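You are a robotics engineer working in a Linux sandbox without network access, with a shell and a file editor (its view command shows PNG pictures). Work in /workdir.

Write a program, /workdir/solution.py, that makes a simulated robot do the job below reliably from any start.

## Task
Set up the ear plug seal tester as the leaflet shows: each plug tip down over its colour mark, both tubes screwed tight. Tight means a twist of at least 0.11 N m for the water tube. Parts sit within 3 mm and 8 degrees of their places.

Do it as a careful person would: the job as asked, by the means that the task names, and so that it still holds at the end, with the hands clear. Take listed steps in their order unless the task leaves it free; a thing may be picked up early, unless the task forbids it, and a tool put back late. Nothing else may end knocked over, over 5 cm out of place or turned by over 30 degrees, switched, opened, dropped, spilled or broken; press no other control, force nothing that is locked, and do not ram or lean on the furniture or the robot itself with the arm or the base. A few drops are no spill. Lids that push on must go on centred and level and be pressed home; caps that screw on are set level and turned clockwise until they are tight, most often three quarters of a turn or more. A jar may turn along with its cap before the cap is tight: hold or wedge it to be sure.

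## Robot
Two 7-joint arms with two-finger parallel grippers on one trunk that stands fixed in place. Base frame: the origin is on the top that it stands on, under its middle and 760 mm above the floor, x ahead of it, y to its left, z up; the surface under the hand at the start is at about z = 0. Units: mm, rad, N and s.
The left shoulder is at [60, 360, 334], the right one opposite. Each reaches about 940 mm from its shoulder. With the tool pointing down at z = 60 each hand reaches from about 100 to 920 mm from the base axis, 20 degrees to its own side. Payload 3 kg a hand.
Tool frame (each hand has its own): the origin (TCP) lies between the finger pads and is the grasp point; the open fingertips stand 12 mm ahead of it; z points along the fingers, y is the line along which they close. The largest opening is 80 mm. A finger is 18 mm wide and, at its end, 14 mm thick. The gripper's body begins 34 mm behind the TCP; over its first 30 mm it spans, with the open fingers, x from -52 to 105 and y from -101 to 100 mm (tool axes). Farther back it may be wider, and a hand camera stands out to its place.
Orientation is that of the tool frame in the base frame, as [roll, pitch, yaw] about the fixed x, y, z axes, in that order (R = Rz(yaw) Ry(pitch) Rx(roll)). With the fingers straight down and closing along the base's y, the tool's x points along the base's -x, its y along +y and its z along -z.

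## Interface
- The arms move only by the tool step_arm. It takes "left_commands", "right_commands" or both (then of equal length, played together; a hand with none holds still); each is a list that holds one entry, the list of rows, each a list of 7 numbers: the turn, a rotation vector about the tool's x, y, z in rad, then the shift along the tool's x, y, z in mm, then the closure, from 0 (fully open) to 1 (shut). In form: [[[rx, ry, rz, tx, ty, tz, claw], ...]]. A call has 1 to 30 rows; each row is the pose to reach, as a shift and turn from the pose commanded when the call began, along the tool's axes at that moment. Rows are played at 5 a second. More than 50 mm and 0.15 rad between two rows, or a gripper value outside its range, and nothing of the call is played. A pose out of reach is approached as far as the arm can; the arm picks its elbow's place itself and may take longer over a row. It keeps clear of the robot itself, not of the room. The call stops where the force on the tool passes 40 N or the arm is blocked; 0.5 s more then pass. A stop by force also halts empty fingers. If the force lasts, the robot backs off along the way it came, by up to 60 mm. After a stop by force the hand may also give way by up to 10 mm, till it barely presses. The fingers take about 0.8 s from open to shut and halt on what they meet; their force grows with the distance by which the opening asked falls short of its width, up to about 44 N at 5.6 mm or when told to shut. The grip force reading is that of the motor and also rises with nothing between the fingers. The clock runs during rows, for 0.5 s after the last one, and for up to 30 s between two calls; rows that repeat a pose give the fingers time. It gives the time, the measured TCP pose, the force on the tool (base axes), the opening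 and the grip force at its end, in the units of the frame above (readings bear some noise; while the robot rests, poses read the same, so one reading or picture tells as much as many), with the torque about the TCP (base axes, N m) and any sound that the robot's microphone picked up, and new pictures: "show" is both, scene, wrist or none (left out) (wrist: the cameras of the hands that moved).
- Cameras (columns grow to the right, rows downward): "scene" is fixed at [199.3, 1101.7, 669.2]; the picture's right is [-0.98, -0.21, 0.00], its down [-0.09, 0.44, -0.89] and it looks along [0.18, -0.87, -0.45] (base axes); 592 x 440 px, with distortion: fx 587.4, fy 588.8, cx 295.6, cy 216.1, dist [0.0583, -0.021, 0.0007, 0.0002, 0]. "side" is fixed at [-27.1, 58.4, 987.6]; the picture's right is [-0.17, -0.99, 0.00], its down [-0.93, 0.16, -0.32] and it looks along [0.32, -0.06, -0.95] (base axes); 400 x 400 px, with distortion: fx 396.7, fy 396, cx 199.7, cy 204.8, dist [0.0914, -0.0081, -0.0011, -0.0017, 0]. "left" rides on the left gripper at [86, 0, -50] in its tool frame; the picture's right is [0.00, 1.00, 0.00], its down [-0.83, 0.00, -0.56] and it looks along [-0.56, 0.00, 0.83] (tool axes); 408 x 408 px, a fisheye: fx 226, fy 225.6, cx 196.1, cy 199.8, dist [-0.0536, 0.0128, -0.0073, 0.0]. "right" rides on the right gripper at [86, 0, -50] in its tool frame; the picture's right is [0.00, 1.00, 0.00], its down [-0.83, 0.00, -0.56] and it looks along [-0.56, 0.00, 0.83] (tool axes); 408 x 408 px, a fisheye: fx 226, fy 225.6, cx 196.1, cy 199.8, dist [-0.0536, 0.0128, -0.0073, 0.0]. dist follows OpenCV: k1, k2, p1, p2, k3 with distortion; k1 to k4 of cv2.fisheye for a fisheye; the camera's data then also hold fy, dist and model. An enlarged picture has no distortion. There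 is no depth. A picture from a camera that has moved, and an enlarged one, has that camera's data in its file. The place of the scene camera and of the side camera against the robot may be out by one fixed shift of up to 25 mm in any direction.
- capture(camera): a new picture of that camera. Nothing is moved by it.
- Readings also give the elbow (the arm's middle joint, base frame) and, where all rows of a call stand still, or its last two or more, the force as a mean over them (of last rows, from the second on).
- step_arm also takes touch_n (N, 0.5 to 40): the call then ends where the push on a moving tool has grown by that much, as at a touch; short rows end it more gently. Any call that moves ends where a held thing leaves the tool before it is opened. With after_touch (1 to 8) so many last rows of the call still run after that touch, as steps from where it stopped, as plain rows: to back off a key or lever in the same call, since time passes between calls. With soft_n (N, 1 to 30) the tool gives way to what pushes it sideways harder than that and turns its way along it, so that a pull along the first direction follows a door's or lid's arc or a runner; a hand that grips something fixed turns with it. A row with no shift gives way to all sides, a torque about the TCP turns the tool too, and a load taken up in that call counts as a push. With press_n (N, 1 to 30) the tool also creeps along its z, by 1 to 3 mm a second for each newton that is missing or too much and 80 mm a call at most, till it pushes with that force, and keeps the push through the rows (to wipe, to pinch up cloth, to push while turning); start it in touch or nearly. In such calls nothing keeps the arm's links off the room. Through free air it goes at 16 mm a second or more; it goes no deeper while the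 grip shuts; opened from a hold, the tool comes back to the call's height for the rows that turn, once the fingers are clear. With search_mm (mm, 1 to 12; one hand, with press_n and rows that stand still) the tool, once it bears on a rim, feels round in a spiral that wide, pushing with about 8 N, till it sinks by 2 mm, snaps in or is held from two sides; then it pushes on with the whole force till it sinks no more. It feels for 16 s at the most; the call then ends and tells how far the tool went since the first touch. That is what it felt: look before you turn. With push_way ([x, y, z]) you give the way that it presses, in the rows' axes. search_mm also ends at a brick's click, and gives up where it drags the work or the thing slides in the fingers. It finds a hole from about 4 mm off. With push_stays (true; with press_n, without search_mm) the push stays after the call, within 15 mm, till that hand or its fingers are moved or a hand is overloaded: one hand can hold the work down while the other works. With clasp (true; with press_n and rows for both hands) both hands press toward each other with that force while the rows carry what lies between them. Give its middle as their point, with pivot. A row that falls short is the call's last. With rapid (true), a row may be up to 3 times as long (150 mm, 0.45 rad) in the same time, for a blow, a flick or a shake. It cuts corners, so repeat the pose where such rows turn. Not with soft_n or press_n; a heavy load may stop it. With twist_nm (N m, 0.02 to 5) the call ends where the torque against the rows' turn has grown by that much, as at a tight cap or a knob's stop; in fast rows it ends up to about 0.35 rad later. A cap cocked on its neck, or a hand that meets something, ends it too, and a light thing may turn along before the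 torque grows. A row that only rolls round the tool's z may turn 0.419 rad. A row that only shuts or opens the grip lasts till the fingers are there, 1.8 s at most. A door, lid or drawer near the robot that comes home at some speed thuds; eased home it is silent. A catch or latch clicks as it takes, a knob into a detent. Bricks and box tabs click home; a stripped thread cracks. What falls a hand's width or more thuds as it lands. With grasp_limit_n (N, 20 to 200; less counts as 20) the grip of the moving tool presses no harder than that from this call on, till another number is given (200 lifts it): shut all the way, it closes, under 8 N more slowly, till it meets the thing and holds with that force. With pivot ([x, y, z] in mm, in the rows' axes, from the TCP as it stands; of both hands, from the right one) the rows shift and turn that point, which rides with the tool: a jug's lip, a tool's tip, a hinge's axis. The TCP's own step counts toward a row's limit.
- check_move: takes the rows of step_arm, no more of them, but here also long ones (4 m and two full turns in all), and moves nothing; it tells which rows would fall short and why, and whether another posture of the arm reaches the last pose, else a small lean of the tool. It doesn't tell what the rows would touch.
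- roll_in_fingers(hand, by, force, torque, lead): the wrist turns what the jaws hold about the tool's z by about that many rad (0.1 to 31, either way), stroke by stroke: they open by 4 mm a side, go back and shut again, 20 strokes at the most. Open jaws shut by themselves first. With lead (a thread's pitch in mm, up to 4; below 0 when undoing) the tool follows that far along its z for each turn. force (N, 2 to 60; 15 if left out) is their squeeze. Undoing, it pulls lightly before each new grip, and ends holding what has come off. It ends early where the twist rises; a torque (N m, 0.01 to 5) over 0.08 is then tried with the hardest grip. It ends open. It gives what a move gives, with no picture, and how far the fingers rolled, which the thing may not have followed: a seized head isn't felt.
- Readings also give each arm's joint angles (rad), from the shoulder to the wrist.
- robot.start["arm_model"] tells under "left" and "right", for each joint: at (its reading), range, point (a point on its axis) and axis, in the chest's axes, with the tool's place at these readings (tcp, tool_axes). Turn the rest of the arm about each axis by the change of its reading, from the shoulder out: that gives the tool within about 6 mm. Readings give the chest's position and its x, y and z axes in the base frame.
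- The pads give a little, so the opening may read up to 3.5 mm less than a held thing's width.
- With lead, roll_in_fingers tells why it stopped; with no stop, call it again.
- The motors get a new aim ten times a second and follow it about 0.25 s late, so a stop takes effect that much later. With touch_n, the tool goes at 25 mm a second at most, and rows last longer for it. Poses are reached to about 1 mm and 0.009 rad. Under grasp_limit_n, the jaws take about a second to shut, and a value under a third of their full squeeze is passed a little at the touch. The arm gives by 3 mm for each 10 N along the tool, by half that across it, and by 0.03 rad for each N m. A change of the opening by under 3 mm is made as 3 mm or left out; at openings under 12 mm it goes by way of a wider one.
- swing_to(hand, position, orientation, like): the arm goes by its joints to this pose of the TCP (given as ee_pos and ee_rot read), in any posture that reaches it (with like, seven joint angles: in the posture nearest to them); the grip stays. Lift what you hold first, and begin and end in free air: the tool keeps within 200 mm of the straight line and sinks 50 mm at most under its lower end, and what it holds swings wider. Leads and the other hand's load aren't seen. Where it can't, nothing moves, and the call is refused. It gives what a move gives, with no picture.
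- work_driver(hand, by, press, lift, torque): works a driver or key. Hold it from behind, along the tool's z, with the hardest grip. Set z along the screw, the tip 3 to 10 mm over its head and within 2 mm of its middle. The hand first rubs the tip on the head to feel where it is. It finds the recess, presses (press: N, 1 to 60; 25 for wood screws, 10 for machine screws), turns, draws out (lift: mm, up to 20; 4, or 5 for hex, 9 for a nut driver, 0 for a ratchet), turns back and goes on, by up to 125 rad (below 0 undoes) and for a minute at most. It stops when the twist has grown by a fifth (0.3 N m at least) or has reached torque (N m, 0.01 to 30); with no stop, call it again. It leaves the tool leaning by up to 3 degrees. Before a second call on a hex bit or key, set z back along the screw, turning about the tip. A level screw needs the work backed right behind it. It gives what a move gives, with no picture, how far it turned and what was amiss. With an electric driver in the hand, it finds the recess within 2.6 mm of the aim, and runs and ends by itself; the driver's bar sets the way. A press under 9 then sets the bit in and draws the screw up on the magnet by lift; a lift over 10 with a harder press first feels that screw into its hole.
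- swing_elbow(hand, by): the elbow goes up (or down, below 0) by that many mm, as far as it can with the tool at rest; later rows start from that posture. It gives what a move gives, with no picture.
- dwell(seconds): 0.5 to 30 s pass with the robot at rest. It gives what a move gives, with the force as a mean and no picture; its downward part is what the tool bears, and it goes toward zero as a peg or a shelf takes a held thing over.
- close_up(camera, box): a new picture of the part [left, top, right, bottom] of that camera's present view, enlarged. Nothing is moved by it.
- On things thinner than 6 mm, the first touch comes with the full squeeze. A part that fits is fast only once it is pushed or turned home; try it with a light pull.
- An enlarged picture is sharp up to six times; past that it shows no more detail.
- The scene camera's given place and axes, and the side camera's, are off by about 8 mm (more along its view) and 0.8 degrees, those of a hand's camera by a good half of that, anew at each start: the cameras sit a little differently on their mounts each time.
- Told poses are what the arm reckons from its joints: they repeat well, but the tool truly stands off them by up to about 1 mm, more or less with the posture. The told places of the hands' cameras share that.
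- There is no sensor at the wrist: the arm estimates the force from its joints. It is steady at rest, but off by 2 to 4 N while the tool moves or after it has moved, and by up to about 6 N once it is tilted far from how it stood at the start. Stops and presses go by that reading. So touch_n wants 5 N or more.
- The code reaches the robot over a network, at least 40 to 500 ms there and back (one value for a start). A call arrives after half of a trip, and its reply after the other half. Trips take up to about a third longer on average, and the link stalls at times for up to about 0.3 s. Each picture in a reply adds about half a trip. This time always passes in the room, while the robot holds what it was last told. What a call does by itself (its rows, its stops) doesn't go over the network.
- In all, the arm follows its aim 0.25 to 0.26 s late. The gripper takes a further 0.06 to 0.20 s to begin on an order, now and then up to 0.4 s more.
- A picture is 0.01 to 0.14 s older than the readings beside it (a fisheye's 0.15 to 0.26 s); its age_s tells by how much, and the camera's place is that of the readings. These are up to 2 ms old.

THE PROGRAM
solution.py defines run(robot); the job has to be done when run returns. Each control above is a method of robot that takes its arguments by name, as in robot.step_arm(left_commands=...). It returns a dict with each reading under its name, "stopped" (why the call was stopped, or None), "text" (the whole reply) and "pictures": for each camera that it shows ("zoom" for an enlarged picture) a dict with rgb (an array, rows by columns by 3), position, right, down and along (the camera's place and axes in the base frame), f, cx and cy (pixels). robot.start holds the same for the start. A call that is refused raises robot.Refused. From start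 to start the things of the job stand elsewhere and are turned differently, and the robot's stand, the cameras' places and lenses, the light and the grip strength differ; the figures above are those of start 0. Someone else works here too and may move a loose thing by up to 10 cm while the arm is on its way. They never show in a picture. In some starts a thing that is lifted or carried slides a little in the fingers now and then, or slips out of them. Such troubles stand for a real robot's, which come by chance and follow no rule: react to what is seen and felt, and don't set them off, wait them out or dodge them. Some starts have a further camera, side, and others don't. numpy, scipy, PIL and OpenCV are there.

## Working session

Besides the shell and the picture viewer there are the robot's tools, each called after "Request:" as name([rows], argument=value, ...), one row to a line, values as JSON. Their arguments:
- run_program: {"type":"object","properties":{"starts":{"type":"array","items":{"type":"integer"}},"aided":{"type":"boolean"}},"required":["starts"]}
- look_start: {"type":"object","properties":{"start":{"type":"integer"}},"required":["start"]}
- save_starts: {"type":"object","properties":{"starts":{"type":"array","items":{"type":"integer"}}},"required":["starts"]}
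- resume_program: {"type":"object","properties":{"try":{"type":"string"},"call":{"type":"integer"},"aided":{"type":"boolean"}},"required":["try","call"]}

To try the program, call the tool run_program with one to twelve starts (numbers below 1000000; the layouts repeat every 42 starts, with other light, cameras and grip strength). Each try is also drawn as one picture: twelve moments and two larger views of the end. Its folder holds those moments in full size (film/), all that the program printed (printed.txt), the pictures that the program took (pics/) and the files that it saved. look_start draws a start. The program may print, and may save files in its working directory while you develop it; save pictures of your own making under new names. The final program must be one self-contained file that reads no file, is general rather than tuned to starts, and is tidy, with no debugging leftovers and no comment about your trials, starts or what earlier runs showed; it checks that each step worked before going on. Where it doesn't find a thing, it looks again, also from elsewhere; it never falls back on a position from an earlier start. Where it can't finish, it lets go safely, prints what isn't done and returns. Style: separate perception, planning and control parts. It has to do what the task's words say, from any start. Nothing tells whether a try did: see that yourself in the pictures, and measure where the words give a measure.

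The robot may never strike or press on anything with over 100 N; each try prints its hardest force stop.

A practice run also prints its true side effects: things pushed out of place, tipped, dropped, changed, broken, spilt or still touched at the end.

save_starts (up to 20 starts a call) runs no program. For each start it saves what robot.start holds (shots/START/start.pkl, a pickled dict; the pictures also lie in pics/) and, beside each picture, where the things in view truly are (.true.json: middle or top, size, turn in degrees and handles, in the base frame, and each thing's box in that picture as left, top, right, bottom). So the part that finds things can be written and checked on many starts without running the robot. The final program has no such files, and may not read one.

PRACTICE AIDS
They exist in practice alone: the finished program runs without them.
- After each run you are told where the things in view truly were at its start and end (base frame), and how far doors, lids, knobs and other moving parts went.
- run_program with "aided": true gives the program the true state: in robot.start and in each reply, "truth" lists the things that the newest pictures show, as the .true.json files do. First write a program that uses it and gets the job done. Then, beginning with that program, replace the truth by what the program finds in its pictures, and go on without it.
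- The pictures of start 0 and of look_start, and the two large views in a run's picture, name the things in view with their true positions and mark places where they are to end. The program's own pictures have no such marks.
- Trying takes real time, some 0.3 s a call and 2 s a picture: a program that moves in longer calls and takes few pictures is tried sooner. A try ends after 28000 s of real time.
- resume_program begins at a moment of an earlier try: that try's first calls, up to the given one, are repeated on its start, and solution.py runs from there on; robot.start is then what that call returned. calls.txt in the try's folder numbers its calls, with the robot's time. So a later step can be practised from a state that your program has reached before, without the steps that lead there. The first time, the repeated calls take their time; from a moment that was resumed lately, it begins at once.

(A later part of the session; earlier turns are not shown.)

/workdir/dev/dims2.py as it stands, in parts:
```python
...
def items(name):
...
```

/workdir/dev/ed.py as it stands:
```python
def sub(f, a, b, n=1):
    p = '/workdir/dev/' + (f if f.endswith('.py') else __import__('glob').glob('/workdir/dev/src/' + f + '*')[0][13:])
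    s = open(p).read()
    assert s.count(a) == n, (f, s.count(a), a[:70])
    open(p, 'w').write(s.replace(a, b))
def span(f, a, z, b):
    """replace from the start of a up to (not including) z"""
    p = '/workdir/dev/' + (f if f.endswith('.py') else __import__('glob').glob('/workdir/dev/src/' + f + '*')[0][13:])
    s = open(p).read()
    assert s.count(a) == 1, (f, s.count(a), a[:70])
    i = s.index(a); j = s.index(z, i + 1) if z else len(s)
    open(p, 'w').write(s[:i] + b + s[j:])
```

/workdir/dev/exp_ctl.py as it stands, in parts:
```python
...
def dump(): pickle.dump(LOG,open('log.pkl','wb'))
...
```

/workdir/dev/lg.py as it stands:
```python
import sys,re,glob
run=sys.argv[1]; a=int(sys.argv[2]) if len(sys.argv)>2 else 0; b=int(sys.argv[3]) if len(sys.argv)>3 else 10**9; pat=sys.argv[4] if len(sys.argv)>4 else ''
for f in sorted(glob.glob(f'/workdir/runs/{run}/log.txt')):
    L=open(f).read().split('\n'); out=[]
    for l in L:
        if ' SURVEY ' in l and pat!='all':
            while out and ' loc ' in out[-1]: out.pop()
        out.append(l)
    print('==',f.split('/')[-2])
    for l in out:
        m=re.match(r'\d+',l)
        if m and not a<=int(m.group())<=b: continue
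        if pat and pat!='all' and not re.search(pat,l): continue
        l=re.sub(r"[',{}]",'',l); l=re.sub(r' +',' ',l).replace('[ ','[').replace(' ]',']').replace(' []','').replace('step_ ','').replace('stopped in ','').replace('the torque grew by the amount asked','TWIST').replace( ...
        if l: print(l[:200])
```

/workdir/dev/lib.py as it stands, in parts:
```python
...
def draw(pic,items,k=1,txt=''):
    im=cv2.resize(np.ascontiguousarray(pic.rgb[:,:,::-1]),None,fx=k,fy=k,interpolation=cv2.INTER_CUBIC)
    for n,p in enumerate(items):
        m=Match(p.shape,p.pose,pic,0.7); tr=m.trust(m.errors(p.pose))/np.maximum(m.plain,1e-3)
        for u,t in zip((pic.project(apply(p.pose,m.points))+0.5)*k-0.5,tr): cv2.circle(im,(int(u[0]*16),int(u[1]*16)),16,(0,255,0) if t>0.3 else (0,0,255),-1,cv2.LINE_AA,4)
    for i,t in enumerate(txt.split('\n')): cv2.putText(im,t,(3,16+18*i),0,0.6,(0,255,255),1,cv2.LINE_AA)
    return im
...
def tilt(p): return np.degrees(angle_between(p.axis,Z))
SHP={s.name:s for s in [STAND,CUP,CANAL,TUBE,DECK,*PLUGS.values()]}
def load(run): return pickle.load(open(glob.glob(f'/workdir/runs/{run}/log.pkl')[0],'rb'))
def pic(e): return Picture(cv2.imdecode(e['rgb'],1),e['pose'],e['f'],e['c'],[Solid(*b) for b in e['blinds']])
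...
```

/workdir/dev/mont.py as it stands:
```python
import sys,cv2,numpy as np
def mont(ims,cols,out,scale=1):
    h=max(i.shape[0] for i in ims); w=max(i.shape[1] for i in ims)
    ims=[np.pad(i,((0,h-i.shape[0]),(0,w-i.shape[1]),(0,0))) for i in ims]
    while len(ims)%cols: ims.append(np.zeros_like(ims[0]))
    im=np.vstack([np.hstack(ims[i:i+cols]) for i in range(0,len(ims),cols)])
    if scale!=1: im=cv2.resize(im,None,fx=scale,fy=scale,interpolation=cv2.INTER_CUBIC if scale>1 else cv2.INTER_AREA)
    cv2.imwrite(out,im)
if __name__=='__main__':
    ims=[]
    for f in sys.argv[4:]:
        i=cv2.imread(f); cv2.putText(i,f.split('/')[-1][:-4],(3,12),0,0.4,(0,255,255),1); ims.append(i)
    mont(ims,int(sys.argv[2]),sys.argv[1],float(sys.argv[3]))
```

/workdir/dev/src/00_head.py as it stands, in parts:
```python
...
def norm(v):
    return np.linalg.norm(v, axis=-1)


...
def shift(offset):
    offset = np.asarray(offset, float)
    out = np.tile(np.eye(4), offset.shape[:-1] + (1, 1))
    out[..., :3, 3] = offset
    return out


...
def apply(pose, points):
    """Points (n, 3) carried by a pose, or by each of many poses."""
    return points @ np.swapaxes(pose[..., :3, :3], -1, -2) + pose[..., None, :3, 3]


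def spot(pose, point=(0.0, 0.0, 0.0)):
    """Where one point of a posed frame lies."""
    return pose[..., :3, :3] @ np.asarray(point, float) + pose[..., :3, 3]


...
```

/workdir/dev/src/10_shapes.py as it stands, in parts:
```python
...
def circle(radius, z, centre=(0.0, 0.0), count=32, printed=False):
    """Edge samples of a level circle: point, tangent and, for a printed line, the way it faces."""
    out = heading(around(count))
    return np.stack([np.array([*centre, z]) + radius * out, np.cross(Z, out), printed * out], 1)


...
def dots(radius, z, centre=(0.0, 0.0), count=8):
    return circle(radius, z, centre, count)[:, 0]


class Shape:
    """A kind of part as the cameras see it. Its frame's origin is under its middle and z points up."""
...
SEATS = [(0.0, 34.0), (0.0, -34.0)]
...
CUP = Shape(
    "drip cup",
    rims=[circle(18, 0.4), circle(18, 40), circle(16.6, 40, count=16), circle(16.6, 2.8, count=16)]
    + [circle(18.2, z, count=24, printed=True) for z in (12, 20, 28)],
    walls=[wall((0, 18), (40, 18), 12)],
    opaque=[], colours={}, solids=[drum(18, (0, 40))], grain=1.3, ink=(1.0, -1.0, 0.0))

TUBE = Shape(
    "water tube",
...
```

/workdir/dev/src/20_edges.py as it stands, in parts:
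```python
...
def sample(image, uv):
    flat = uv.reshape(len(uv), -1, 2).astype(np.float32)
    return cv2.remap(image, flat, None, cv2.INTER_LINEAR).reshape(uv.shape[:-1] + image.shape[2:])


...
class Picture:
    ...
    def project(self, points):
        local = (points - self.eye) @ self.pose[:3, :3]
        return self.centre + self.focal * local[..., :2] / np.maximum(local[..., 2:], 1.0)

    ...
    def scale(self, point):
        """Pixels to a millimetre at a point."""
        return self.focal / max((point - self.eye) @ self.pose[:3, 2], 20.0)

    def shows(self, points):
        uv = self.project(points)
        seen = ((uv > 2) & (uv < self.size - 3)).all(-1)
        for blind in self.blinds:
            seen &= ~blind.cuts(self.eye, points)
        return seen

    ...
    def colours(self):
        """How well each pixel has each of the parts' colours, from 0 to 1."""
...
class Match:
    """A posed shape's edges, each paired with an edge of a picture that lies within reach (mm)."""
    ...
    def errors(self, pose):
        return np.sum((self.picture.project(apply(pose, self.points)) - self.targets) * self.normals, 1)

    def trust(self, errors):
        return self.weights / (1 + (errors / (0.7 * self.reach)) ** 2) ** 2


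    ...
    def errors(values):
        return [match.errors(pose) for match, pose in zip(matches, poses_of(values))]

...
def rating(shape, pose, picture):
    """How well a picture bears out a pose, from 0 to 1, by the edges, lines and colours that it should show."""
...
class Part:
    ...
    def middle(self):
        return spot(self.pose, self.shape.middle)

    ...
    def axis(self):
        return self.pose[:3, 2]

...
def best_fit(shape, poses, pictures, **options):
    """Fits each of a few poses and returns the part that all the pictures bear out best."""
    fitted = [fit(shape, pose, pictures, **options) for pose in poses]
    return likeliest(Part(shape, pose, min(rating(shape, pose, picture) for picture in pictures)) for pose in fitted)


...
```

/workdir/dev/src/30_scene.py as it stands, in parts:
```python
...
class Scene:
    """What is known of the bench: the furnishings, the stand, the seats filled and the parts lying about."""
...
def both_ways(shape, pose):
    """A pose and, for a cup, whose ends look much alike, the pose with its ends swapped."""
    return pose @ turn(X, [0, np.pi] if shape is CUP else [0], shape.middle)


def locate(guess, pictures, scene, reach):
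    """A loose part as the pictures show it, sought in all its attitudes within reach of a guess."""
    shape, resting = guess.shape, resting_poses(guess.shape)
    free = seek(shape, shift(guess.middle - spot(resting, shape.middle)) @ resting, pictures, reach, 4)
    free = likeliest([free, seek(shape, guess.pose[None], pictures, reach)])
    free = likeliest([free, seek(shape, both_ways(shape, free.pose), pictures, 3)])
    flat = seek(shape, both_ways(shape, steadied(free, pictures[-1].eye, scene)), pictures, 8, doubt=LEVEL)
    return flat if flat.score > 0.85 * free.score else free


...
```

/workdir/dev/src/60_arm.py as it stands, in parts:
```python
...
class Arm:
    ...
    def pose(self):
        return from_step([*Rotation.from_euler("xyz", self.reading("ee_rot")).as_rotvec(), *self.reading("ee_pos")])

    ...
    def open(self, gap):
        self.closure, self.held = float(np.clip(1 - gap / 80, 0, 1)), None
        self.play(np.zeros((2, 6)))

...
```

```bash
cd /workdir/dev && export OMP_NUM_THREADS=1; python - <<'E'
from ed import *
sub('30','''    return flat if flat.score > 0.85 * free.score else free
''','''    part = flat if flat.score > 0.85 * free.score else free
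    if shape is CUP:
        part.pose = max(both_ways(shape, part.pose), key=lambda pose: sum(end_signs(pose, p) for p in pictures))
    return part
''')
sub('30','''def locate(guess,''','''def end_signs(pose, picture):
    """How well a cup's ends suit a pose: by the edge of its floor and, if it stands, by its bright rim."""
    floor = Match(CUP_FLOOR, pose, picture, 0.6)
    ends = picture.project(apply(pose, np.r_[dots(18, 0, count=400), dots(18, 40, count=400)]))
    apart = norm(picture.project(apply(pose, floor.points))[:, None] - ends).min(1) > max(floor.reach, 2)
    paleness = np.log(cv2.GaussianBlur(picture.rgb.astype(np.float32), (0, 0), 1.0).min(2) + 6)
    rim, inside = (apply(pose, dots(radius, 40, count=64)) for radius in (17.3, 15.7))
    contrast = np.tanh((sample(paleness, picture.project(rim)) - sample(paleness, picture.project(inside))) / 0.04)
    return (floor.trust(floor.errors(pose))[apart].sum() / len(CUP_FLOOR.rims)
            + 0.5 * abs(pose[2, 2]) * np.mean(contrast * picture.shows(rim)) + 0.05 * pose[2, 2])


def locate(guess,''')
sub('10','''TUBE = Shape(''','''CUP_FLOOR = Shape("cup floor", [circle(16.6, 2.9, count=64)], [np.zeros((0, 6))], [], {}, CUP.solids, CUP.grain)

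TUBE = Shape(''')
E
cat > an6.py <<'E'
from lib import *
T,F=pickle.load(open('/workdir/tmp/an2.pkl','rb'))
F=[d for d in F if d['share']>0.5 and min(norm((Part(CUP,d['new']).middle-spot(d['bench'],[*c,0]))[:2]) for c in SEATS)>12]
print([(round(float(d['ns']),2),d['run'],Part(CUP,d['new']).middle.round()) for d in sorted(F,key=lambda d:-d['ns'])[:7]])
k=None;bad=0
for d in T:
    r=locate(Part(CUP,d['guess']),[pic(d['e'])],Scene(d['bench']),8); t=d['true']['tilt']
    if abs(tilt(r)-t)>10 or norm(r.middle-d['true']['centre'])>5: print('\nBAD',d['run'],d['i'],t,round(tilt(r)),(r.middle-d['true']['centre']).round(),round(r.score,2),'sc%.1f'%pic(d['e']).scale(r.middle))
    if 60<t<120:
        kk=(d['run'],tuple((np.array(d['true']['centre'][:2])/20).round()))
        if kk!=k: print('|',d['run'][9:],d['true']['centre'][0],end=':'); k=kk
        print('+' if r.axis[0]+0.3*r.axis[1]>0 else '-',end='')
E
python an6.py; python lg.py '019*t92' 0 9999 'SETBACK|PLAN|SURVEY|held' | cut -c1-130 | sed -n '14,70p'
```

```text
[(0.49, '019_start121', array([ 638., -137.,   35.])), (0.43, '016_start96', array([ 405., -147.,   31.])), (0.42, '016_start96', array([ 405., -147.,   30.])), (0.4, '016_start96', array([ 393., -159.,   36.])), (0.36, '016_start100', array([299., -49.,  45.])), (0.32, '016_start96', array([299., -51.,  48.])), (0.3, '016_start97', array([249.,  11.,  46.]))]
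| 117 163.0:---| 117 288.0:++| 95 163.0:----| 95 336.0:++| 108 158.0:---| 108 489.0:++| 112 282.0:+++++| 112 261.0:++| 120 168.0:-------| 120 363.0:+++-
BAD 019_start120 185 180 179 [  1.   1. -11.] 0.41 sc3.5

BAD 019_start120 211 180 179 [-2.  0. -6.] 0.46 sc3.2

BAD 019_start120 327 180 179 [  2.   2. -12.] 0.42 sc3.5

BAD 019_start120 458 180 180 [-2.  0. -6.] 0.45 sc3.2

BAD 019_start120 558 180 179 [  1.   3. -18.] 0.45 sc3.5

BAD 019_start120 583 180 179 [-2.  0. -7.] 0.46 sc3.2
| 121 218.0:+| 121 330.0:+| 121 218.0:+| 121 330.0:+| 121 218.0:+++| 121 330.0:+| 121 218.0:+| 121 330.0:+| 121 218.0:++| 121 330.0:+| 121 218.0:+++| 121 330.0:++| 121 309.0:++++| 121 218.0:+++++++++++++++++++++++136 188 PLAN right cup final lean -0 [0. 0. 34.] open 54 cost -1.0/-0.7 cpu 0
146 202 held cup [297.1 -33.5 118.1] t0 r0.45 | err [1.1 0.5 0.1] t0 #55
150 208 held cup [297.6 -33.4 52.1] t0 r0.44 | err [0.6 0.6 0.1] t0 #57
158 218 PLAN right deck final lean 0 [0. -34. 23.4] open 46 cost 0.3/4.3 cpu 2
165 230 PLAN right deck final lean 0 [0. -34. 23.4] open 46 cost -1.0/3.0 cpu 0
175 243 held deck [299.3 -70.5 130.3] t1 r0.49 | err [0.3 -0.5 -0.7] t0 #63
178 248 held deck [297.4 -0.1 104.9] t0 r0.45 | err [0.4 -0.1 -0.1] t1 #64
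186 260 PLAN left canal final lean -0 [0. 0. 33.3] open 44 cost 0.4/1.7 cpu 1
193 274 PLAN left canal final lean -0 [0. 0. 33.3] open 44 cost -1.0/0.4 cpu 0
199 284 l [208.6 -184.1 104.6] [-0.2 -0.7 -0.7] [0.13 0.0 0.02] 0.0 q7 1.08 [row 3: the held thing left the tool]
199 284 SETBACK the canal slipped out of the fingers
244 309 SURVEY 6/6 cpu 10
244 309 PLAN left canal final lean -0 [0. 0. 33.3] open 44 cost 0.4/1.8 cpu 1
251 326 PLAN left canal final lean -0 [0. 0. 33.3] open 44 cost -1.0/0.4 cpu 0
261 339 held canal [296.8 34.7 136.7] t0 r0.52 | err [0.8 -0.3 -1.3] t0 #106
265 343 held canal [296.5 34.6 111.9] t0 r0.51 | err [0.5 -0.4 -1.1] t0 #108
275 356 PLAN left canal [327. -129.4 18.9] lean -44 [-7.5 0. 6.] open 38 cost 0.9/11.7 cpu 3
282 368 SETBACK no canal was found within reach
336 414 SURVEY 5/5 cpu 9
336 414 PLAN right canal [252.1 229.3 18.9] lean 90 [7.5 0. 6.] open 38 cost 1.3/13.0 cpu 3
343 433 PLAN right canal [252.1 229.3 18.9] lean 90 [7.5 0. 6.] open 38 cost -0.3/11.3 cpu 1
360 466 PLAN left canal [337.3 -165.1 9.] lean -36 [-7.5 0. 29.] open 44 cost 1.1/5.9 cpu 2
362 471 SETBACK swing_to was refused: it found no way there; nothing moved
375 498 PLAN left canal [337.3 -165.1 9.] lean -36 [-7.5 0. 29.] open 44 cost -0.2/4.7 cpu 1
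385 516 held canal [337.6 -165.6 111.4] t0 r0.64 | err [0.6 -0.6 -0.6] t2 #157
388 521 held canal [337.3 -163.9 34.1] t0 r0.00 | err [1.3 0.1 0.1] t2 #158
388 521 SETBACK the canal sits in the fingers in an unknown way
440 568 SURVEY 5/5 cpu 7
440 568 PLAN left canal [337.3 -165.1 9.] lean -36 [-7.5 0. 29.] open 44 cost 1.1/6.0 cpu 2
447 586 PLAN left canal [337.3 -165.1 9.] lean -36 [-7.5 0. 29.] open 44 cost -0.2/4.7 cpu 1
457 604 held canal [337.3 -165.3 112.1] t0 r0.56 | err [0.3 -0.3 -0.9] t1 #192
460 610 held canal [338. -164.9 34.2] t0 r0.00 | err [0. -0.9 -0.8] t1 #193
460 610 SETBACK the canal sits in the fingers in an unknown way
513 658 SURVEY 5/5 cpu 9
513 658 PLAN left canal [287.4 165. 9.] lean -36 [-7.5 0. 29.] open 44 cost 1.1/6.0 cpu 3
520 678 PLAN left canal [287.4 165. 9.] lean -36 [-7.5 0. 29.] open 44 cost -0.2/4.7 cpu 1
530 696 held canal [287.7 164.8 112.2] t0 r0.62 | err [0.7 -0.2 -0.8] t2 #228
533 702 held canal [287.4 165.3 34.6] t0 r0.00 | err [1.4 0.3 -0.4] t2 #229
533 702 SETBACK the canal sits in the fingers in an unknown way
585 748 SURVEY 5/5 cpu 6
585 748 PLAN left canal [337.3 -165.1 9.] lean -36 [-7.5 0. 29.] open 44 cost 1.1/6.2 cpu 2
592 765 PLAN left canal [337.3 -165.1 9.] lean -36 [-7.5 0. 29.] open 44 cost -0.2/4.9 cpu 1
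598 776 l [268.6 252.4 119.6] [-1.5 0.6 -1.5] [-0.19 -0.24 -0.1] 12.0 q7 0.36 [row 6: the held thing left the tool]
599 779 SETBACK the canal slipped out of the fingers
640 806 SURVEY 5/5 cpu 8
640 806 PLAN right canal [287.4 165. 9.] lean 52 [4. 0. 33.3] open 44 cost 1.9/6.5 cpu 3
646 825 SETBACK the canal is no longer where it was
684 853 SURVEY 5/5 cpu 5
684 853 PLAN left canal [287.4 165. 9.] lean -36 [-7.5 0. 29.] open 44 cost 0.9/8.2 cpu 3
690 867 PLAN left canal [287.4 165. 9.] lean -36 [-7.5 0. 29.] open 44 cost -0.2/7.1 cpu 2
695 877 SETBACK the arm does not reach
747 921 SURVEY 5/5 cpu 7
747 921 PLAN left canal [337.3 -165.1 9.] lean -36 [-7.5 0. 29.] open 44 cost 1.1/8.9 cpu 3
754 940 PLAN left canal [337.3 -165.1 9.] lean -36 [-7.5 0. 29.] open 44 cost -0.2/7.6 cpu 4
764 962 held canal [336.1 -165.2 112.6] t6 r0.62 | err [0.1 -0.2 0.6] t2 #358
767 968 held canal [337.8 -165.7 34.] t4 r0.00 | err [1.8 -0.7 0.] t4 #359
767 968 SETBACK the canal sits in the fingers in an unknown way
```

```bash
cd /workdir/dev && export OMP_NUM_THREADS=1; cat > an7.py <<'E'
from lib import *
D=pickle.load(open('/workdir/tmp/set.pkl','rb'))
ims=[]
for d in D:
    S=SHP[d['name']]
    if d['err']<5 and S.is_round and S.colours and d['run']>'016':
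        p=pic(d['e']); c,pts=next(iter(S.colours.items())); pts=apply(d['pose'],pts); pts=pts[p.shows(pts)]
        if len(pts):
            v=sample(p.colours()[c],p.project(pts)).mean()
            if v<0.3:
                m=Match(S,d['pose'],p,0.7); raw=m.trust(m.errors(d['pose'])).sum()/max(m.plain.sum(),12)
                print(d['run'],d['i'],d['tag'],d['name'],'%.2f raw %.2f'%(v,raw),np.median(sample(p.rgb,p.project(pts)),0),np.median(p.rgb[...,1]))
                ims.append(cv2.resize(draw(p,[],1,d['run'][9:]+' %d'%d['i']),(250,250)))
mont(ims[:24],6,'../tmp/a.png',1)
E
python an7.py; python lg.py '019*t92' 640 696 | cut -c1-150;  python lg.py '019*t92' 275 282 | cut -c1-150
```

```text
016_start84 246 loc water tube 0.27 raw 0.54 [ 82.  105.  145.5] 160.0
016_start84 270 loc water tube 0.27 raw 0.59 [ 71.  87. 126.] 142.0
016_start94 106 held ear canal 0.22 raw 0.43 [109.   91.5  78.5] 129.0
018_start117 120 loc ear canal 0.25 raw 0.73 [253.5 252.  236.5] 187.0
018_start117 159 held yellow plug 0.22 raw 0.54 [75.  70.5 56.5] 116.0
018_start117 161 held yellow plug 0.26 raw 0.35 [71.  62.5 48.5] 150.0
018_start95 203 held water tube 0.18 raw 0.60 [ 82.   97.5 111.5] 128.0
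018_start95 229 held water tube 0.27 raw 0.53 [56.5 70.5 96.5] 131.0
018_start95 230 held water tube 0.24 raw 0.53 [79.  85.  98.5] 127.0
019_start112 200 loc black plug 0.03 raw 0.49 [ 95.5 100.5 105.5] 122.0
019_start129 339 loc ear canal 0.26 raw 0.47 [77.5 64.5 51.5] 107.0
019_start129 342 held ear canal 0.18 raw 0.45 [109.  89.  74.] 117.0
019_start129 446 held ear canal 0.17 raw 0.57 [103.5  85.5  71. ] 119.0
019_start129 498 held ear canal 0.03 raw 0.52 [91.  76.5 66. ] 122.0
019_start129 538 loc ear canal 0.00 raw 0.76 [72.5 60.  53.5] 92.0
019_start90 68 held ear canal 0.29 raw 0.70 [109.   88.5  77. ] 108.0
019_start92 158 held ear canal 0.02 raw 0.62 [90.5 80.  69.5] 130.0
019_start92 192 held ear canal 0.28 raw 0.62 [116.5  98.   81. ] 111.0
019_start92 193 held ear canal 0.07 raw 0.61 [104.5  91.   78. ] 131.0
019_start92 229 held ear canal 0.00 raw 0.54 [69.  60.  51.5] 93.0
019_start92 294 loc ear canal 0.00 raw 0.71 [74.  67.5 61. ] 103.0
019_start92 359 held ear canal 0.02 raw 0.67 [90.5 79.5 69. ] 132.0
019_start92 393 held ear canal 0.05 raw 0.62 [100.  87.  74.] 127.0
== 019_start92
640 806 SURVEY 5/5 cpu 8
640 806 PLAN right canal [287.4 165. 9.] lean 52 [4. 0. 33.3] open 44 cost 1.9/6.5 cpu 3
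644 821 loc canal [263.5 247.2 20.3] t84 r0.78 | err [-0.5 0.2 0.3] t84 #293
646 825 loc canal [263.7 247.4 20.4] t84 r0.00 | err [-0.3 0.4 0.4] t84 #294
646 825 SETBACK the canal is no longer where it was
651 836 tester deck [296.8 0.3 76.9] t0 r0.56 | err [-0.2 -0.7 -0.1] t0 #295 yaw -0.1
652 836 seat canal [296.9 34.6 82.1] t0 r0.72 | err [-0.1 -0.4 0.1] t0 #296
655 839 tester deck [296.7 0.3 77.] t0 r0.58 | err [-0.3 -0.7 -0.] t0 #297 yaw 0.1
656 839 seat canal [292.7 -34.9 84.7] t16 r0.00 | err [-4.3 -69.9 2.7] t0 #298
684 853 SURVEY 5/5 cpu 5
684 853 PLAN left canal [287.4 165. 9.] lean -36 [-7.5 0. 29.] open 44 cost 0.9/8.2 cpu 3
688 863 loc canal [263.6 247.5 21.] t82 r0.78 | err [-0.4 0.5 1.] t84 #322
690 867 loc canal [263.5 247.3 21.1] t82 r0.73 | err [-0.5 0.3 1.1] t84 #323
690 867 PLAN left canal [287.4 165. 9.] lean -36 [-7.5 0. 29.] open 44 cost -0.2/7.1 cpu 2
694 876 l grip: 30 [272.5 256.9 30.1] [-2.7 0.5 -2.1] [-0.01 0.02 0.13] 23.5 q7 0.08
695 877 SETBACK the arm does not reach
== 019_start92
275 356 seat canal [296.5 34.9 81.8] t0 r0.71 | err [-0.5 -0.1 -0.2] t0 #110
275 356 PLAN left canal [327. -129.4 18.9] lean -44 [-7.5 0. 6.] open 38 cost 0.9/11.7 cpu 3
280 364 loc canal [374.8 186.6 21.] t82 r0.28 | err [77.8 151.6 -61.] t0 #111
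282 368 loc canal [372.7 182.7 -5.1] t83 r0.34 | err [75.7 147.7 -87.1] t0 #112
282 368 SETBACK no canal was found within reach
```

View /workdir/tmp/a.png

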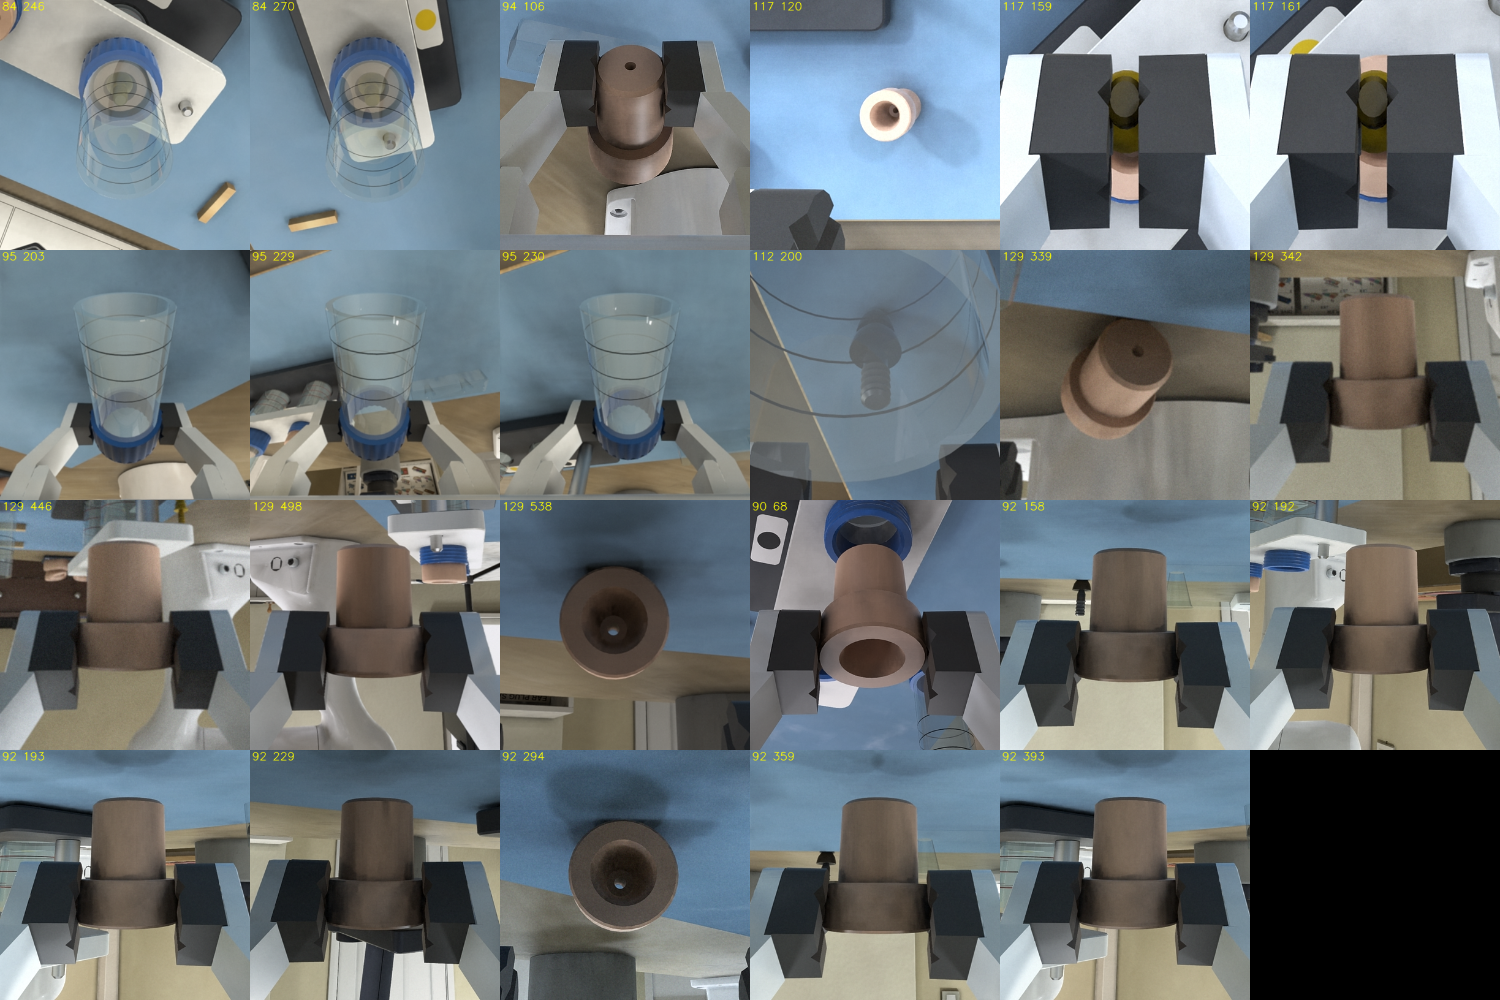

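```bash
cd /workdir/dev && export OMP_NUM_THREADS=1; cat > an8.py <<'E'
from lib import *
D=[d for d in pickle.load(open('/workdir/tmp/set.pkl','rb')) if d['run']>'016']
for d in D:
    S=SHP[d['name']]; p=pic(d['e'])
    if S is CUP and d['err']<6: d['pose']=best_fit(S,d['pose']@shift(np.outer([0,-1.5,1.5],Z)),[p]).pose
    m=Match(S,d['pose'],p,0.7); d['raw']=m.trust(m.errors(d['pose'])).sum()/max(m.plain.sum(),12); d['share']=m.share
    d['col']=rating(S,d['pose'],p)/max(d['raw'],1e-3); d['far']=norm(p.eye-d['pose'][:3,3])>300; del d['e']
pickle.dump(D,open('/workdir/tmp/an8.pkl','wb'))
for n in SHP:
    for tag,far in (('loc',1),('loc',0),('held',0),('seat',0)):
        G=[d for d in D if d['name']==n and d['tag']==tag and d['far']==far and (d['share']>0.6 or not far)]
        s=lambda d:d['raw']*d['col'] if n=='drip cup' else d['raw']-0.2*(1-d['col'])
        T=[s(d) for d in G if d['err']<6]; F=[s(d) for d in G if d['err']>25]
        if G: print('%-11s %-4s %d'%(n,tag,far),len(T),np.percentile(T,[0,3,10,50]) if T else '','| false',len(F),np.percentile(F,[50,90,97,100]) if F else '')
for d in D:
    if d['err']>25 and d['share']>0.6 and d['name']!='drip cup' and d['raw']-0.2*(1-d['col'])>0.37: print(d['run'][9:],d['i'],d['tag'],d['name'][:7],Part(SHP[d['name']],d['pose']).middle.round(),'%.2f'%d['raw'],end='; ')
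E
python an8.py
```

```text
drip cup    loc  1 118 [0.29 0.34 0.37 0.47] | false 638 [0.09 0.14 0.33 0.56]
drip cup    loc  0 168 [0.28 0.38 0.45 0.59] | false 71 [0.09 0.26 0.35 0.4 ]
drip cup    held 0 112 [0.15 0.23 0.4  0.51] | false 0 
drip cup    seat 0 73 [0.5  0.53 0.59 0.66] | false 46 [0.1  0.11 0.11 0.12]
ear canal   loc  1 172 [0.52 0.57 0.59 0.68] | false 88 [0.24 0.3  0.32 0.37]
ear canal   loc  0 163 [0.41 0.54 0.62 0.75] | false 3 [0.28 0.32 0.33 0.34]
ear canal   held 0 106 [0.32 0.33 0.42 0.57] | false 0 
ear canal   seat 0 53 [0.6  0.64 0.67 0.72] | false 23 [0.39 0.47 0.47 0.48]
water tube  loc  1 277 [0.27 0.44 0.49 0.58] | false 28 [0.24 0.32 0.34 0.34]
water tube  loc  0 96 [0.36 0.42 0.46 0.53] | false 1 [0.09 0.09 0.09 0.09]
water tube  held 0 54 [0.23 0.24 0.36 0.49] | false 0 
water tube  seat 0 34 [0.42 0.44 0.5  0.54] | false 5 [-0.07 -0.04 -0.04 -0.04]
deck        loc  1 74 [0.58 0.59 0.6  0.71] | false 12 [0.19 0.24 0.26 0.26]
deck        loc  0 52 [0.53 0.57 0.58 0.64] | false 0 
deck        held 0 38 [0.39 0.41 0.44 0.52] | false 0 
deck        seat 0 21 [0.5  0.51 0.52 0.61] | false 6 [0.07 0.08 0.09 0.09]
yellow plug loc  1 103 [0.44 0.48 0.55 0.62] | false 38 [0.34 0.52 0.54 0.55]
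yellow plug loc  0 35 [0.56 0.56 0.6  0.68] | false 6 [0.13 0.27 0.32 0.34]
yellow plug held 0 36 [0.3  0.36 0.41 0.46] | false 0 
yellow plug seat 0 24 [0.54 0.55 0.56 0.63] | false 10 [-0.    0.07  0.08  0.09]
black plug  loc  1 116 [0.39 0.42 0.5  0.64] | false 106 [0.28 0.38 0.43 0.45]
black plug  loc  0 38 [0.29 0.52 0.53 0.62] | false 1 [0.21 0.21 0.21 0.21]
black plug  held 0 26 [0.39 0.4  0.41 0.52] | false 0 
black plug  seat 0 12 [0.58 0.58 0.59 0.69] | false 11 [0.06 0.09 0.11 0.12]
87 123 loc black p [264. -31.  24.] 0.41; 87 225 loc yellow  [263.  35.  20.] 0.52; 87 281 loc yellow  [263.  35.  20.] 0.52; 87 336 loc yellow  [263.  35.  19.] 0.53; 87 347 loc yellow  [263.  34.  20.] 0.54; 87 376 loc yellow  [263.  34.  22.] 0.38; 87 414 loc yellow  [264.  36.  24.] 0.45; 87 444 loc yellow  [263.  35.  19.] 0.53; 87 455 loc yellow  [263.  34.  21.] 0.55; 87 484 loc yellow  [263.  34.  22.] 0.38; 97 124 loc yellow  [217.  40.  37.] 0.41; 97 154 loc yellow  [216.  36.  24.] 0.39; 97 156 loc black p [216. -31.  24.] 0.43; 97 200 loc yellow  [215.  36.  24.] 0.40; 97 203 loc black p [217. -22.  38.] 0.43; 86 81 seat ear can [241. -34.  83.] 0.59; 86 137 seat ear can [241. -34.  89.] 0.61; 112 215 loc black p [ 54. 281.  15.] 0.45; 113 208 loc black p [270. -31.  27.] 0.38; 121 785 loc black p [270. -29.  26.] 0.38; 128 119 seat ear can [241. -34.  84.] 0.59; 129 346 seat ear can [292. -33.  89.] 0.60; 129 397 seat ear can [292. -34.  89.] 0.59; 129 450 seat ear can [292. -33.  89.] 0.59; 90 114 seat ear can [292. -33.  88.] 0.58; 92 72 seat ear can [291.  35.  89.] 0.66; 92 84 loc ear can [373. 187.  21.] 0.37; 92 116 seat ear can [291. -33.  89.] 0.67; 92 162 seat ear can [291. -33.  89.] 0.68; 92 212 loc black p [ 53. 280.  15.] 0.43; 92 233 seat ear can [291. -34.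  90.] 0.66; 92 327 seat ear can [291. -34.  89.] 0.67; 92 342 loc black p [ 52. 276.  15.] 0.43; 92 363 seat ear can [291. -34.  89.] 0.67; 92 378 loc black p [ 52. 277.  15.] 0.42; 98 168 loc black p [218. 443.  15.] 0.44; 98 253 loc black p [218. 443.  16.] 0.45; 98 310 loc black p [218. 443.  16.] 0.43; 
```

```bash
cd /workdir/dev && export OMP_NUM_THREADS=1; cat src/40_kin.py
```

```text
# ======================================================================================
# Planning
# ======================================================================================

SELF_CLEARANCE = 28.0


def hand_solids(gap):
    """The gripper in its tool frame: fingers, body, side box, camera and its stalk."""
    solids = []
    for side in (-1, 1):
        solids.append(block((-9, 9), side * (gap / 2 + np.array([0, 14])), (-10, 12), spacing=6))
        solids.append(block((-10.5, 10.5), side * (gap / 2 + np.array([7, 24])), (-35, -8)))
    return solids + [
        block((-22, 22), (-102, 102), (-150, -34), spacing=24, pad=2),
        block((-53, -22), (-18, 18), (-84, -35), spacing=18, pad=2),
        Solid(shift([88, 0, -67]) @ turn(Y, -0.6), [15, 15, 14], spacing=15, pad=3),
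        block((22, 80), (-8, 8), (-100, -66), spacing=35, pad=2)]


class Space:
    """The solids that one arm has to keep clear of; the table top at z = 0 is always among them.

    The hand keeps further off the robot's own body than the links do, as the robot demands.
    """

    def __init__(self, solids, robot=(), leeway=SELF_CLEARANCE):
        self.solids = solids + [solid.padded(leeway) for solid in robot]
        self.leeway = leeway * (np.arange(len(self.solids)) >= len(solids))[:, None]
        self.frames = inverse(np.array([solid.pose for solid in self.solids]))
        self.half, self.rounded, self.pad = (np.array([[getattr(solid, name)] for solid in self.solids])
                                             for name in ("half", "rounded", "pad"))

    def distances(self, points):
        """From each solid (rows) to each of the points (columns)."""
        return surface_distance(apply(self.frames, points), self.half, self.rounded) - self.pad

    def distance(self, points):
        """How far points on the arm's links stay from everything."""
        gaps = self.distances(points.reshape(-1, 3)) + self.leeway
        return np.minimum(gaps.min(0).reshape(points.shape[:-1]), points[..., 2])

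    def clearance(self, body, poses, enough=20.0):
        """How far solids that ride on a frame stay from everything, at each pose of that frame."""
        out, back = np.full(len(poses), enough), inverse(poses)
        for piece in body:
            points = apply(poses, piece.points())
            out = np.minimum(out, points[..., 2].min(1) - piece.pad)
            close = self.distances(spot(poses, spot(piece.pose))) < norm(piece.half) + piece.pad + enough
            for index in np.flatnonzero(close.any(1)):
                solid, which = self.solids[index], close[index] & (out > -8)
                if which.any():
                    gaps = solid.distance(points[which]).min(1) - piece.pad
                    if np.median(solid.half) < 30 and gaps.min() < 30:
                        gaps = np.minimum(gaps, piece.distance(apply(back[which], solid.points())).min(1) - solid.pad)
                    out[which] = np.minimum(out[which], gaps)
        return out


def signed_angle(axis, a, b):
    return np.arctan2(np.cross(a, b) @ axis, np.sum(a * b, -1) - (a @ axis) * (b @ axis))


def two_turns(first, second, a, b, branch):
    """Angles about two square axes, the second applied first, that take direction a to b."""
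    a, b = np.broadcast_arrays(unit(a), unit(b))
    u, v = b @ first, a @ second
    rest = 1 - u * u - v * v
    w = branch * np.sqrt(np.where(rest > 0, rest, np.nan))
    between = np.stack([u, v, w], -1) @ np.array([first, second, np.cross(first, second)])
    return signed_angle(first, between, b), signed_angle(second, a, between)


class Chain:
    """One arm's kinematics and the balls that cover its links."""

    def __init__(self, model, chest):
        self.at, self.limits = np.array(model["at"]), np.array(model["range"])
        self.points = apply(chest, np.array(model["point"]))
        self.axes = unit(np.array(model["axis"]) @ chest[:3, :3].T)
        tool = shift(model["tcp"])
        tool[:3, :3] = Rotation.from_matrix(np.array(model["tool_axes"]).T).as_matrix()
        self.tool_at = chest @ tool
        shoulder, _, upper, elbow, wrist, _, flange = self.points
        forearm = self.axes[4] * np.sign(self.axes[4] @ (wrist - elbow))
        balls = [(2, shoulder + f * (upper - shoulder), 62) for f in (0.35, 0.6, 0.85)]
        balls += [(3, elbow + d * self.axes[3], 62) for d in (-50, 50)]
        balls += [(4, wrist - d * forearm, 60) for d in (290, 220, 0)]
        balls += [(4, wrist - d * forearm + 75 * self.axes[5], 52) for d in (150, 75, 0)]
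        balls += [(5, flange - d * self.tool_at[:3, 2], 52) for d in (147, 92, 37)]
        self.ball_links, self.ball_centres, self.radii = (np.array(column) for column in zip(*balls))

    def joint(self, index, change):
        return turn(self.axes[index], change, self.points[index])

    def links(self, joints):
        moves = [self.joint(i, joints[..., i] - self.at[i]) for i in range(7)]
        return list(itertools.accumulate(moves, np.matmul))

    def tool(self, joints):
        return self.links(joints)[-1] @ self.tool_at

    def balls(self, joints):
        links = self.links(joints)
        return np.stack([spot(links[i], c) for i, c in zip(self.ball_links, self.ball_centres)], -2)

    def pedestal(self):
        x, y, z = self.points[0]
        column = [drum(radius, (0, top), (x, y), pad=2) for radius, top in ((73, 35), (68, 70), (64, 105), (60, z))]
        return column + [block((x - 155, x + 17), (y - 95, y + 95), (0, 16), pad=1),
                         block((x - 155, x + 8), (y - 84, y + 84), (0, 100), pad=2)]

    def solids(self, joints):
        """The moving links, as obstacles for the other arm."""
        shoulder = Solid(shift(self.points[0]) @ turn(self.axes[0], joints[0]), [0, 70, 30], pad=64)
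        return [shoulder] + [Solid(shift(c), [0, 0, 0], pad=r + 10) for c, r in zip(self.balls(joints), self.radii)]

    def postures(self, pose, last=None):
        """Joint angles that reach a pose, for each of many angles of the last joint."""
        last = np.linspace(*self.limits[6], 64) if last is None else last
        shoulder, elbow, wrist = self.points[[0, 3, 4]]
        rest = pose @ inverse(self.tool_at) @ self.joint(6, self.at[6] - last)
        upper, lower = shoulder - elbow, wrist - elbow
        reach = norm(spot(rest, wrist) - shoulder)
        cosine = (upper @ upper + lower @ lower - reach ** 2) / (2 * norm(upper) * norm(lower))
        bend = signed_angle(self.axes[3], lower, upper)
        q4 = bend - np.sign(bend) * np.arccos(np.where(np.abs(cosine) < 1, cosine, np.nan))
        found = []
        for wrist_branch, shoulder_branch in itertools.product((-1, 1), repeat=2):
            q5, q6 = two_turns(self.axes[4], self.axes[5], spot(inverse(rest), shoulder) - wrist,
                               spot(self.joint(3, -q4), shoulder) - wrist, wrist_branch)
            ball = (rest @ self.joint(5, -q6) @ self.joint(4, -q5) @ self.joint(3, -q4))[:, :3, :3]
            q1, q2 = two_turns(self.axes[0], self.axes[1], self.axes[2], ball @ self.axes[2], shoulder_branch)
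            twist = (self.joint(1, -q2) @ self.joint(0, -q1))[:, :3, :3] @ ball
            q3 = signed_angle(self.axes[2], self.axes[1], twist @ self.axes[1])
            found.append(np.stack([q1, q2, q3, q4, q5, q6, last - self.at[6]], -1) + self.at)
        found = np.concatenate(found)
        found = found[np.isfinite(found).all(1)]
        middle = self.limits.mean(1)
        found = (found - middle + np.pi) % (2 * np.pi) - np.pi + middle
        return found[self.slack(found).min(1) > 0.04]

    def follow(self, joints, pose):
        """The posture that the arm slides into when its tool goes straight to a pose, or None."""
        for _ in range(40):
            links = np.array(self.links(joints))
            tool = links[-1] @ self.tool_at
            error = np.r_[to_step(pose @ inverse(tool))[:3], (spot(pose) - spot(tool)) / 300]
            if norm(error) < 1e-3:
                return joints if self.slack(joints).min() > 0 else None
            axes = np.einsum("nij,nj->ni", links[:, :3, :3], self.axes)
            arms = spot(tool) - np.einsum("nij,nj->ni", links[:, :3, :3], self.points) - spot(links)
            jacobian = np.c_[axes, np.cross(axes, arms) / 300]
            step = jacobian @ np.linalg.solve(jacobian.T @ jacobian + 1e-3 * np.eye(6), error)
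            joints = joints + step * min(1, 0.2 / norm(step))
        return None

    def slack(self, joints):
        """How far each joint is from its end; the stretched elbow counts as an end."""
        low = np.maximum(self.limits[:, 0], [-9, -9, -9, 0.68, -9, -9, -9])
        return np.minimum(joints - low, self.limits[:, 1] - joints)

    def strain(self, joints):
        """Low for postures with the elbow up and all joints far from their ends."""
        near_end = np.maximum(0, 1 - self.slack(joints) / 0.35)
        awkward = ramp(np.abs(joints[..., [1, 3, 4]]), np.array([1.1, 2.8, 1.8]), np.array([1.5, 3.0, 2.6]))
        return 2.0 * (near_end ** 2).sum(-1) + 3.0 * awkward.sum(-1) + np.square(joints[..., [2, 4]]) @ [0.5, 0.15]


class Router:
    """Finds clear postures and joint paths for one arm and what rides on its tool."""

    def __init__(self, chain, space, body):
        self.chain, self.space, self.body = chain, space, body

    def link_clearance(self, joints):
        gaps = self.space.distance(self.chain.balls(joints)) - self.chain.radii
        return gaps[..., 1:].min(-1)

    def posture(self, pose, near=None):
        """The easiest clear posture for a pose and its cost, or None."""
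        found = self.chain.postures(pose)
        cost = self.chain.strain(found) + (0 if near is None else 0.15 * norm(found - near))
        best = np.argsort(cost)[:12]
        best = best[self.link_clearance(found[best]) > 12]
        return (found[best[0]], cost[best[0]]) if len(best) else None

    def can_slide(self, joints, pose):
        reached = self.chain.follow(joints, pose)
        return reached is not None and self.link_clearance(reached) > 12

    def is_clear(self, a, b):
        """Whether the straight joint path keeps a margin that grows with the distance from its ends."""
        joints = np.linspace(a, b, 4 + int(norm(b - a) / 0.04))
        if self.link_clearance(joints)[1:-1].min() < min(10, *self.link_clearance(joints[[0, -1]]) - 2):
            return False
        poses = self.chain.tool(joints)
        gaps = self.space.clearance(self.body, poses)
        way = np.r_[0, np.cumsum(norm(np.diff(spot(poses), axis=0)))]
        need = np.minimum(np.minimum(gaps[0] + 0.1 * way, gaps[-1] + 0.1 * (way[-1] - way)) - 3, 14)
        return bool((gaps >= need).all())

    def route(self, start, goal, barred=()):
        """Postures from start to goal with clear straight paths between them, or None."""
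        nodes = [start, goal]
        for joints in (start, goal, (start + goal) / 2):
            for rise in (50, 120, 220, 330):
                found = self.chain.postures(shift(rise * Z) @ self.chain.tool(joints))
                nodes += list(found[np.argsort(norm(found - joints))[:1]])
            nodes += [np.array([joints[0] + joints[2], lean, 0, bend, 0, np.pi - bend - lean, joints[6]])
                      for lean, bend in ((-0.6, 2.6), (-0.5, 2.1))]
        detours = np.linspace(start, goal, 60) + np.random.default_rng(len(barred)).normal(0, 0.3, (60, 7))
        route = self.search(np.array(nodes), barred)
        return self.search(np.r_[nodes, detours], barred) if route is None else route

    def search(self, nodes, barred):
        """The shortest clear way from the first to the second of some postures, by way of the others, or None."""
        usable = (self.space.clearance(self.body, self.chain.tool(nodes)) > 16) & (self.chain.slack(nodes).min(1) > 0)
        usable[:2] = True
        nodes = nodes[usable]
        queue, reached = [(0.0, 0.0, [0])], set()
        while queue:
            _, length, path = heapq.heappop(queue)
            here = path[-1]
            if here in reached:
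                continue
            if len(path) > 1:
                leg = nodes[path[-2:]]
                if any(np.abs(leg - b).max() < 0.1 for b in barred) or not self.is_clear(*leg):
                    continue
            if here == 1:
                return nodes[path]
            reached.add(here)
            for other in set(range(len(nodes))) - reached:
                onward = length + 0.2 + norm(nodes[other] - nodes[here])
                heapq.heappush(queue, (onward + norm(nodes[1] - nodes[other]), onward, path + [other]))
        return None
```

```bash
cd /workdir/dev && export OMP_NUM_THREADS=1; python lg.py '019*t128' 200 9999 'SETBACK|PLAN|held|loc' | cut -c1-105 | grep -v "cost -" | head -64
```

```text
== 019_start128
206 260 held deck [317.6 -0.1 131.3] t0 r0.57 | err [-0.4 -0.1 -0.7] t0 #100
209 265 held deck [246.7 0.3 104.9] t0 r0.60 | err [0.7 0.3 -0.1] t0 #101
217 278 PLAN left canal final lean -0 [0. 0. 33.3] open 44 cost 0.4/1.9 cpu 2
222 291 loc canal [340. -162.4 23.9] t0 r0.75 | err [0. 0.6 -0.1] t0 #104
224 294 loc canal [340. -162.4 24.] t0 r0.74 | err [0. 0.6 -0.] t0 #105
234 308 held canal [247.1 33.8 137.1] t1 r0.50 | err [0.1 0.8 0.1] t2 #107
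238 313 held canal [246.1 35. 112.4] t0 r0.54 | err [-0.9 1. 0.4] t1 #109
246 325 PLAN left canal [297.7 -161. 18.9] lean -75 [-7.5 0. 29.] open 44 cost 0.3/11.6 cpu 2
250 334 loc canal [131.5 -89.3 12.] t82 r0.60 | err [0.5 -0.3 1.] t84 #112
252 338 loc canal [132.1 -89.4 12.] t82 r0.54 | err [1.1 -0.4 1.] t84 #113
269 374 PLAN left canal [287.1 -164.9 9.] lean -36 [-7.5 0. 29.] open 44 cost 0.7/5.5 cpu 3
275 385 loc canal [313.9 -166. 21.1] t82 r0.78 | err [-0.1 -0. 1.1] t84 #114
277 390 loc canal [313.8 -165.9 21.2] t82 r0.73 | err [-0.2 0.1 1.2] t84 #115
284 403 swing l [311.3 -164.0 157.8] [0.4 -1.7 -1.4] [0.12 0.34 0.04] 6.0 q7 -0.92 [heard: thud stopped: 
284 403 SETBACK the canal slipped out of the fingers
330 433 PLAN left canal [297.7 -161. 18.9] lean -75 [-7.5 0. 6.] open 64 cost 0.9/15.5 cpu 14
335 463 loc canal [244.4 -174.7 21.1] t82 r0.61 | err [1.4 0.3 1.1] t84 #151
337 467 loc canal [244.3 -174.2 21.] t82 r0.59 | err [1.3 0.8 1.] t84 #152
354 507 PLAN right canal [236.8 165. 9.] lean -36 [-7.5 0. 29.] open 44 cost 0.7/5.5 cpu 4
360 521 loc canal [314.7 -162.6 21.7] t87 r0.85 | err [-0.3 0.4 1.7] t84 #153
362 525 loc canal [315.5 -162.5 21.] t82 r0.71 | err [0.5 0.5 1.] t84 #154
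362 525 PLAN right canal [297.7 -161. 18.9] lean -44 [-7.5 0. 6.] open 38 cost 0.8/10.8 cpu 1
367 532 loc canal [315.4 -162.4 21.] t82 r0.75 | err [0.4 0.6 1.] t84 #155
369 536 loc canal [315.2 -162.4 21.] t82 r0.69 | err [0.2 0.6 1.] t84 #156
385 568 PLAN left canal [297.2 -164.9 18.9] lean 75 [7.5 0. 6.] open 38 cost 0.9/12.0 cpu 4
391 583 loc canal [312.4 -165.7 20.] t84 r0.83 | err [0.4 -0.7 -0.] t84 #157
393 586 loc canal [312.4 -165.7 19.8] t84 r0.73 | err [0.4 -0.7 -0.2] t84 #158
393 586 PLAN left canal [297.2 -164.9 18.9] lean 75 [4. 0. 6.] open 38 cost 0.4/11.2 cpu 1
409 619 PLAN left canal [297.7 -161. 18.9] lean -90 [-7.5 0. 29.] open 44 cost 0.5/12.0 cpu 4
415 634 loc canal [311.1 -164.6 21.1] t82 r0.72 | err [-0.9 0.4 1.1] t84 #159
417 637 loc canal [311.2 -164.8 20.3] t82 r0.53 | err [-0.8 0.2 0.3] t84 #160
433 670 PLAN left canal [297.2 -164.9 18.9] lean 90 [10. 0. 15.] open 48 cost 0.7/13.6 cpu 9
438 687 loc canal [313.4 -164.8 21.] t82 r0.63 | err [0.4 0.2 1.] t84 #161
440 691 loc canal [313.3 -165.3 20.] t84 r0.61 | err [0.3 -0.3 -0.] t84 #162
456 725 PLAN left canal [299.3 -172.5 18.9] lean 90 [10. 0. 15.] open 48 cost 1.0/13.9 cpu 11
461 745 loc canal [312.5 -165.9 21.] t82 r0.73 | err [0.5 -0.9 1.] t84 #163
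463 749 loc canal [312.2 -165. 19.2] t84 r0.52 | err [0.2 0. -0.8] t84 #164
479 783 PLAN left canal [297.7 -161. 18.9] lean 108 [4. 0. 29.] open 44 cost 1.2/14.4 cpu 14
485 806 loc canal [312.8 -165.8 21.2] t84 r0.84 | err [0.8 0.2 1.2] t84 #165
487 810 loc canal [312.7 -165.9 20.5] t84 r0.79 | err [0.7 0.1 0.5] t84 #166
487 810 PLAN left canal [199. 247.6 18.9] lean -52 [-4. 0. 33.3] open 44 cost 1.2/13.7 cpu 3
493 822 loc canal [311.9 -165.9 21.] t82 r0.81 | err [-0.1 0.1 1.] t84 #167
495 826 loc canal [311.9 -165.8 21.2] t82 r0.72 | err [-0.1 0.2 1.2] t84 #168
495 826 PLAN left canal [199. 247.6 18.9] lean -44 [-7.5 0. 25.] open 44 cost 2.4/14.3 cpu 6
519 877 loc canal [211.5 240.6 21.1] t82 r0.75 | err [0.5 -0.4 1.1] t84 #169
521 881 loc canal [211.5 240.6 21.1] t82 r0.76 | err [0.5 -0.4 1.1] t84 #170
531 900 held canal [287.7 -165. 113.] t0 r0.73 | err [-0.3 -1. -0.] t1 #171
534 906 held canal [287.1 -164.7 34.5] t0 r0.74 | err [0.1 -0.7 0.5] t1 #172
```

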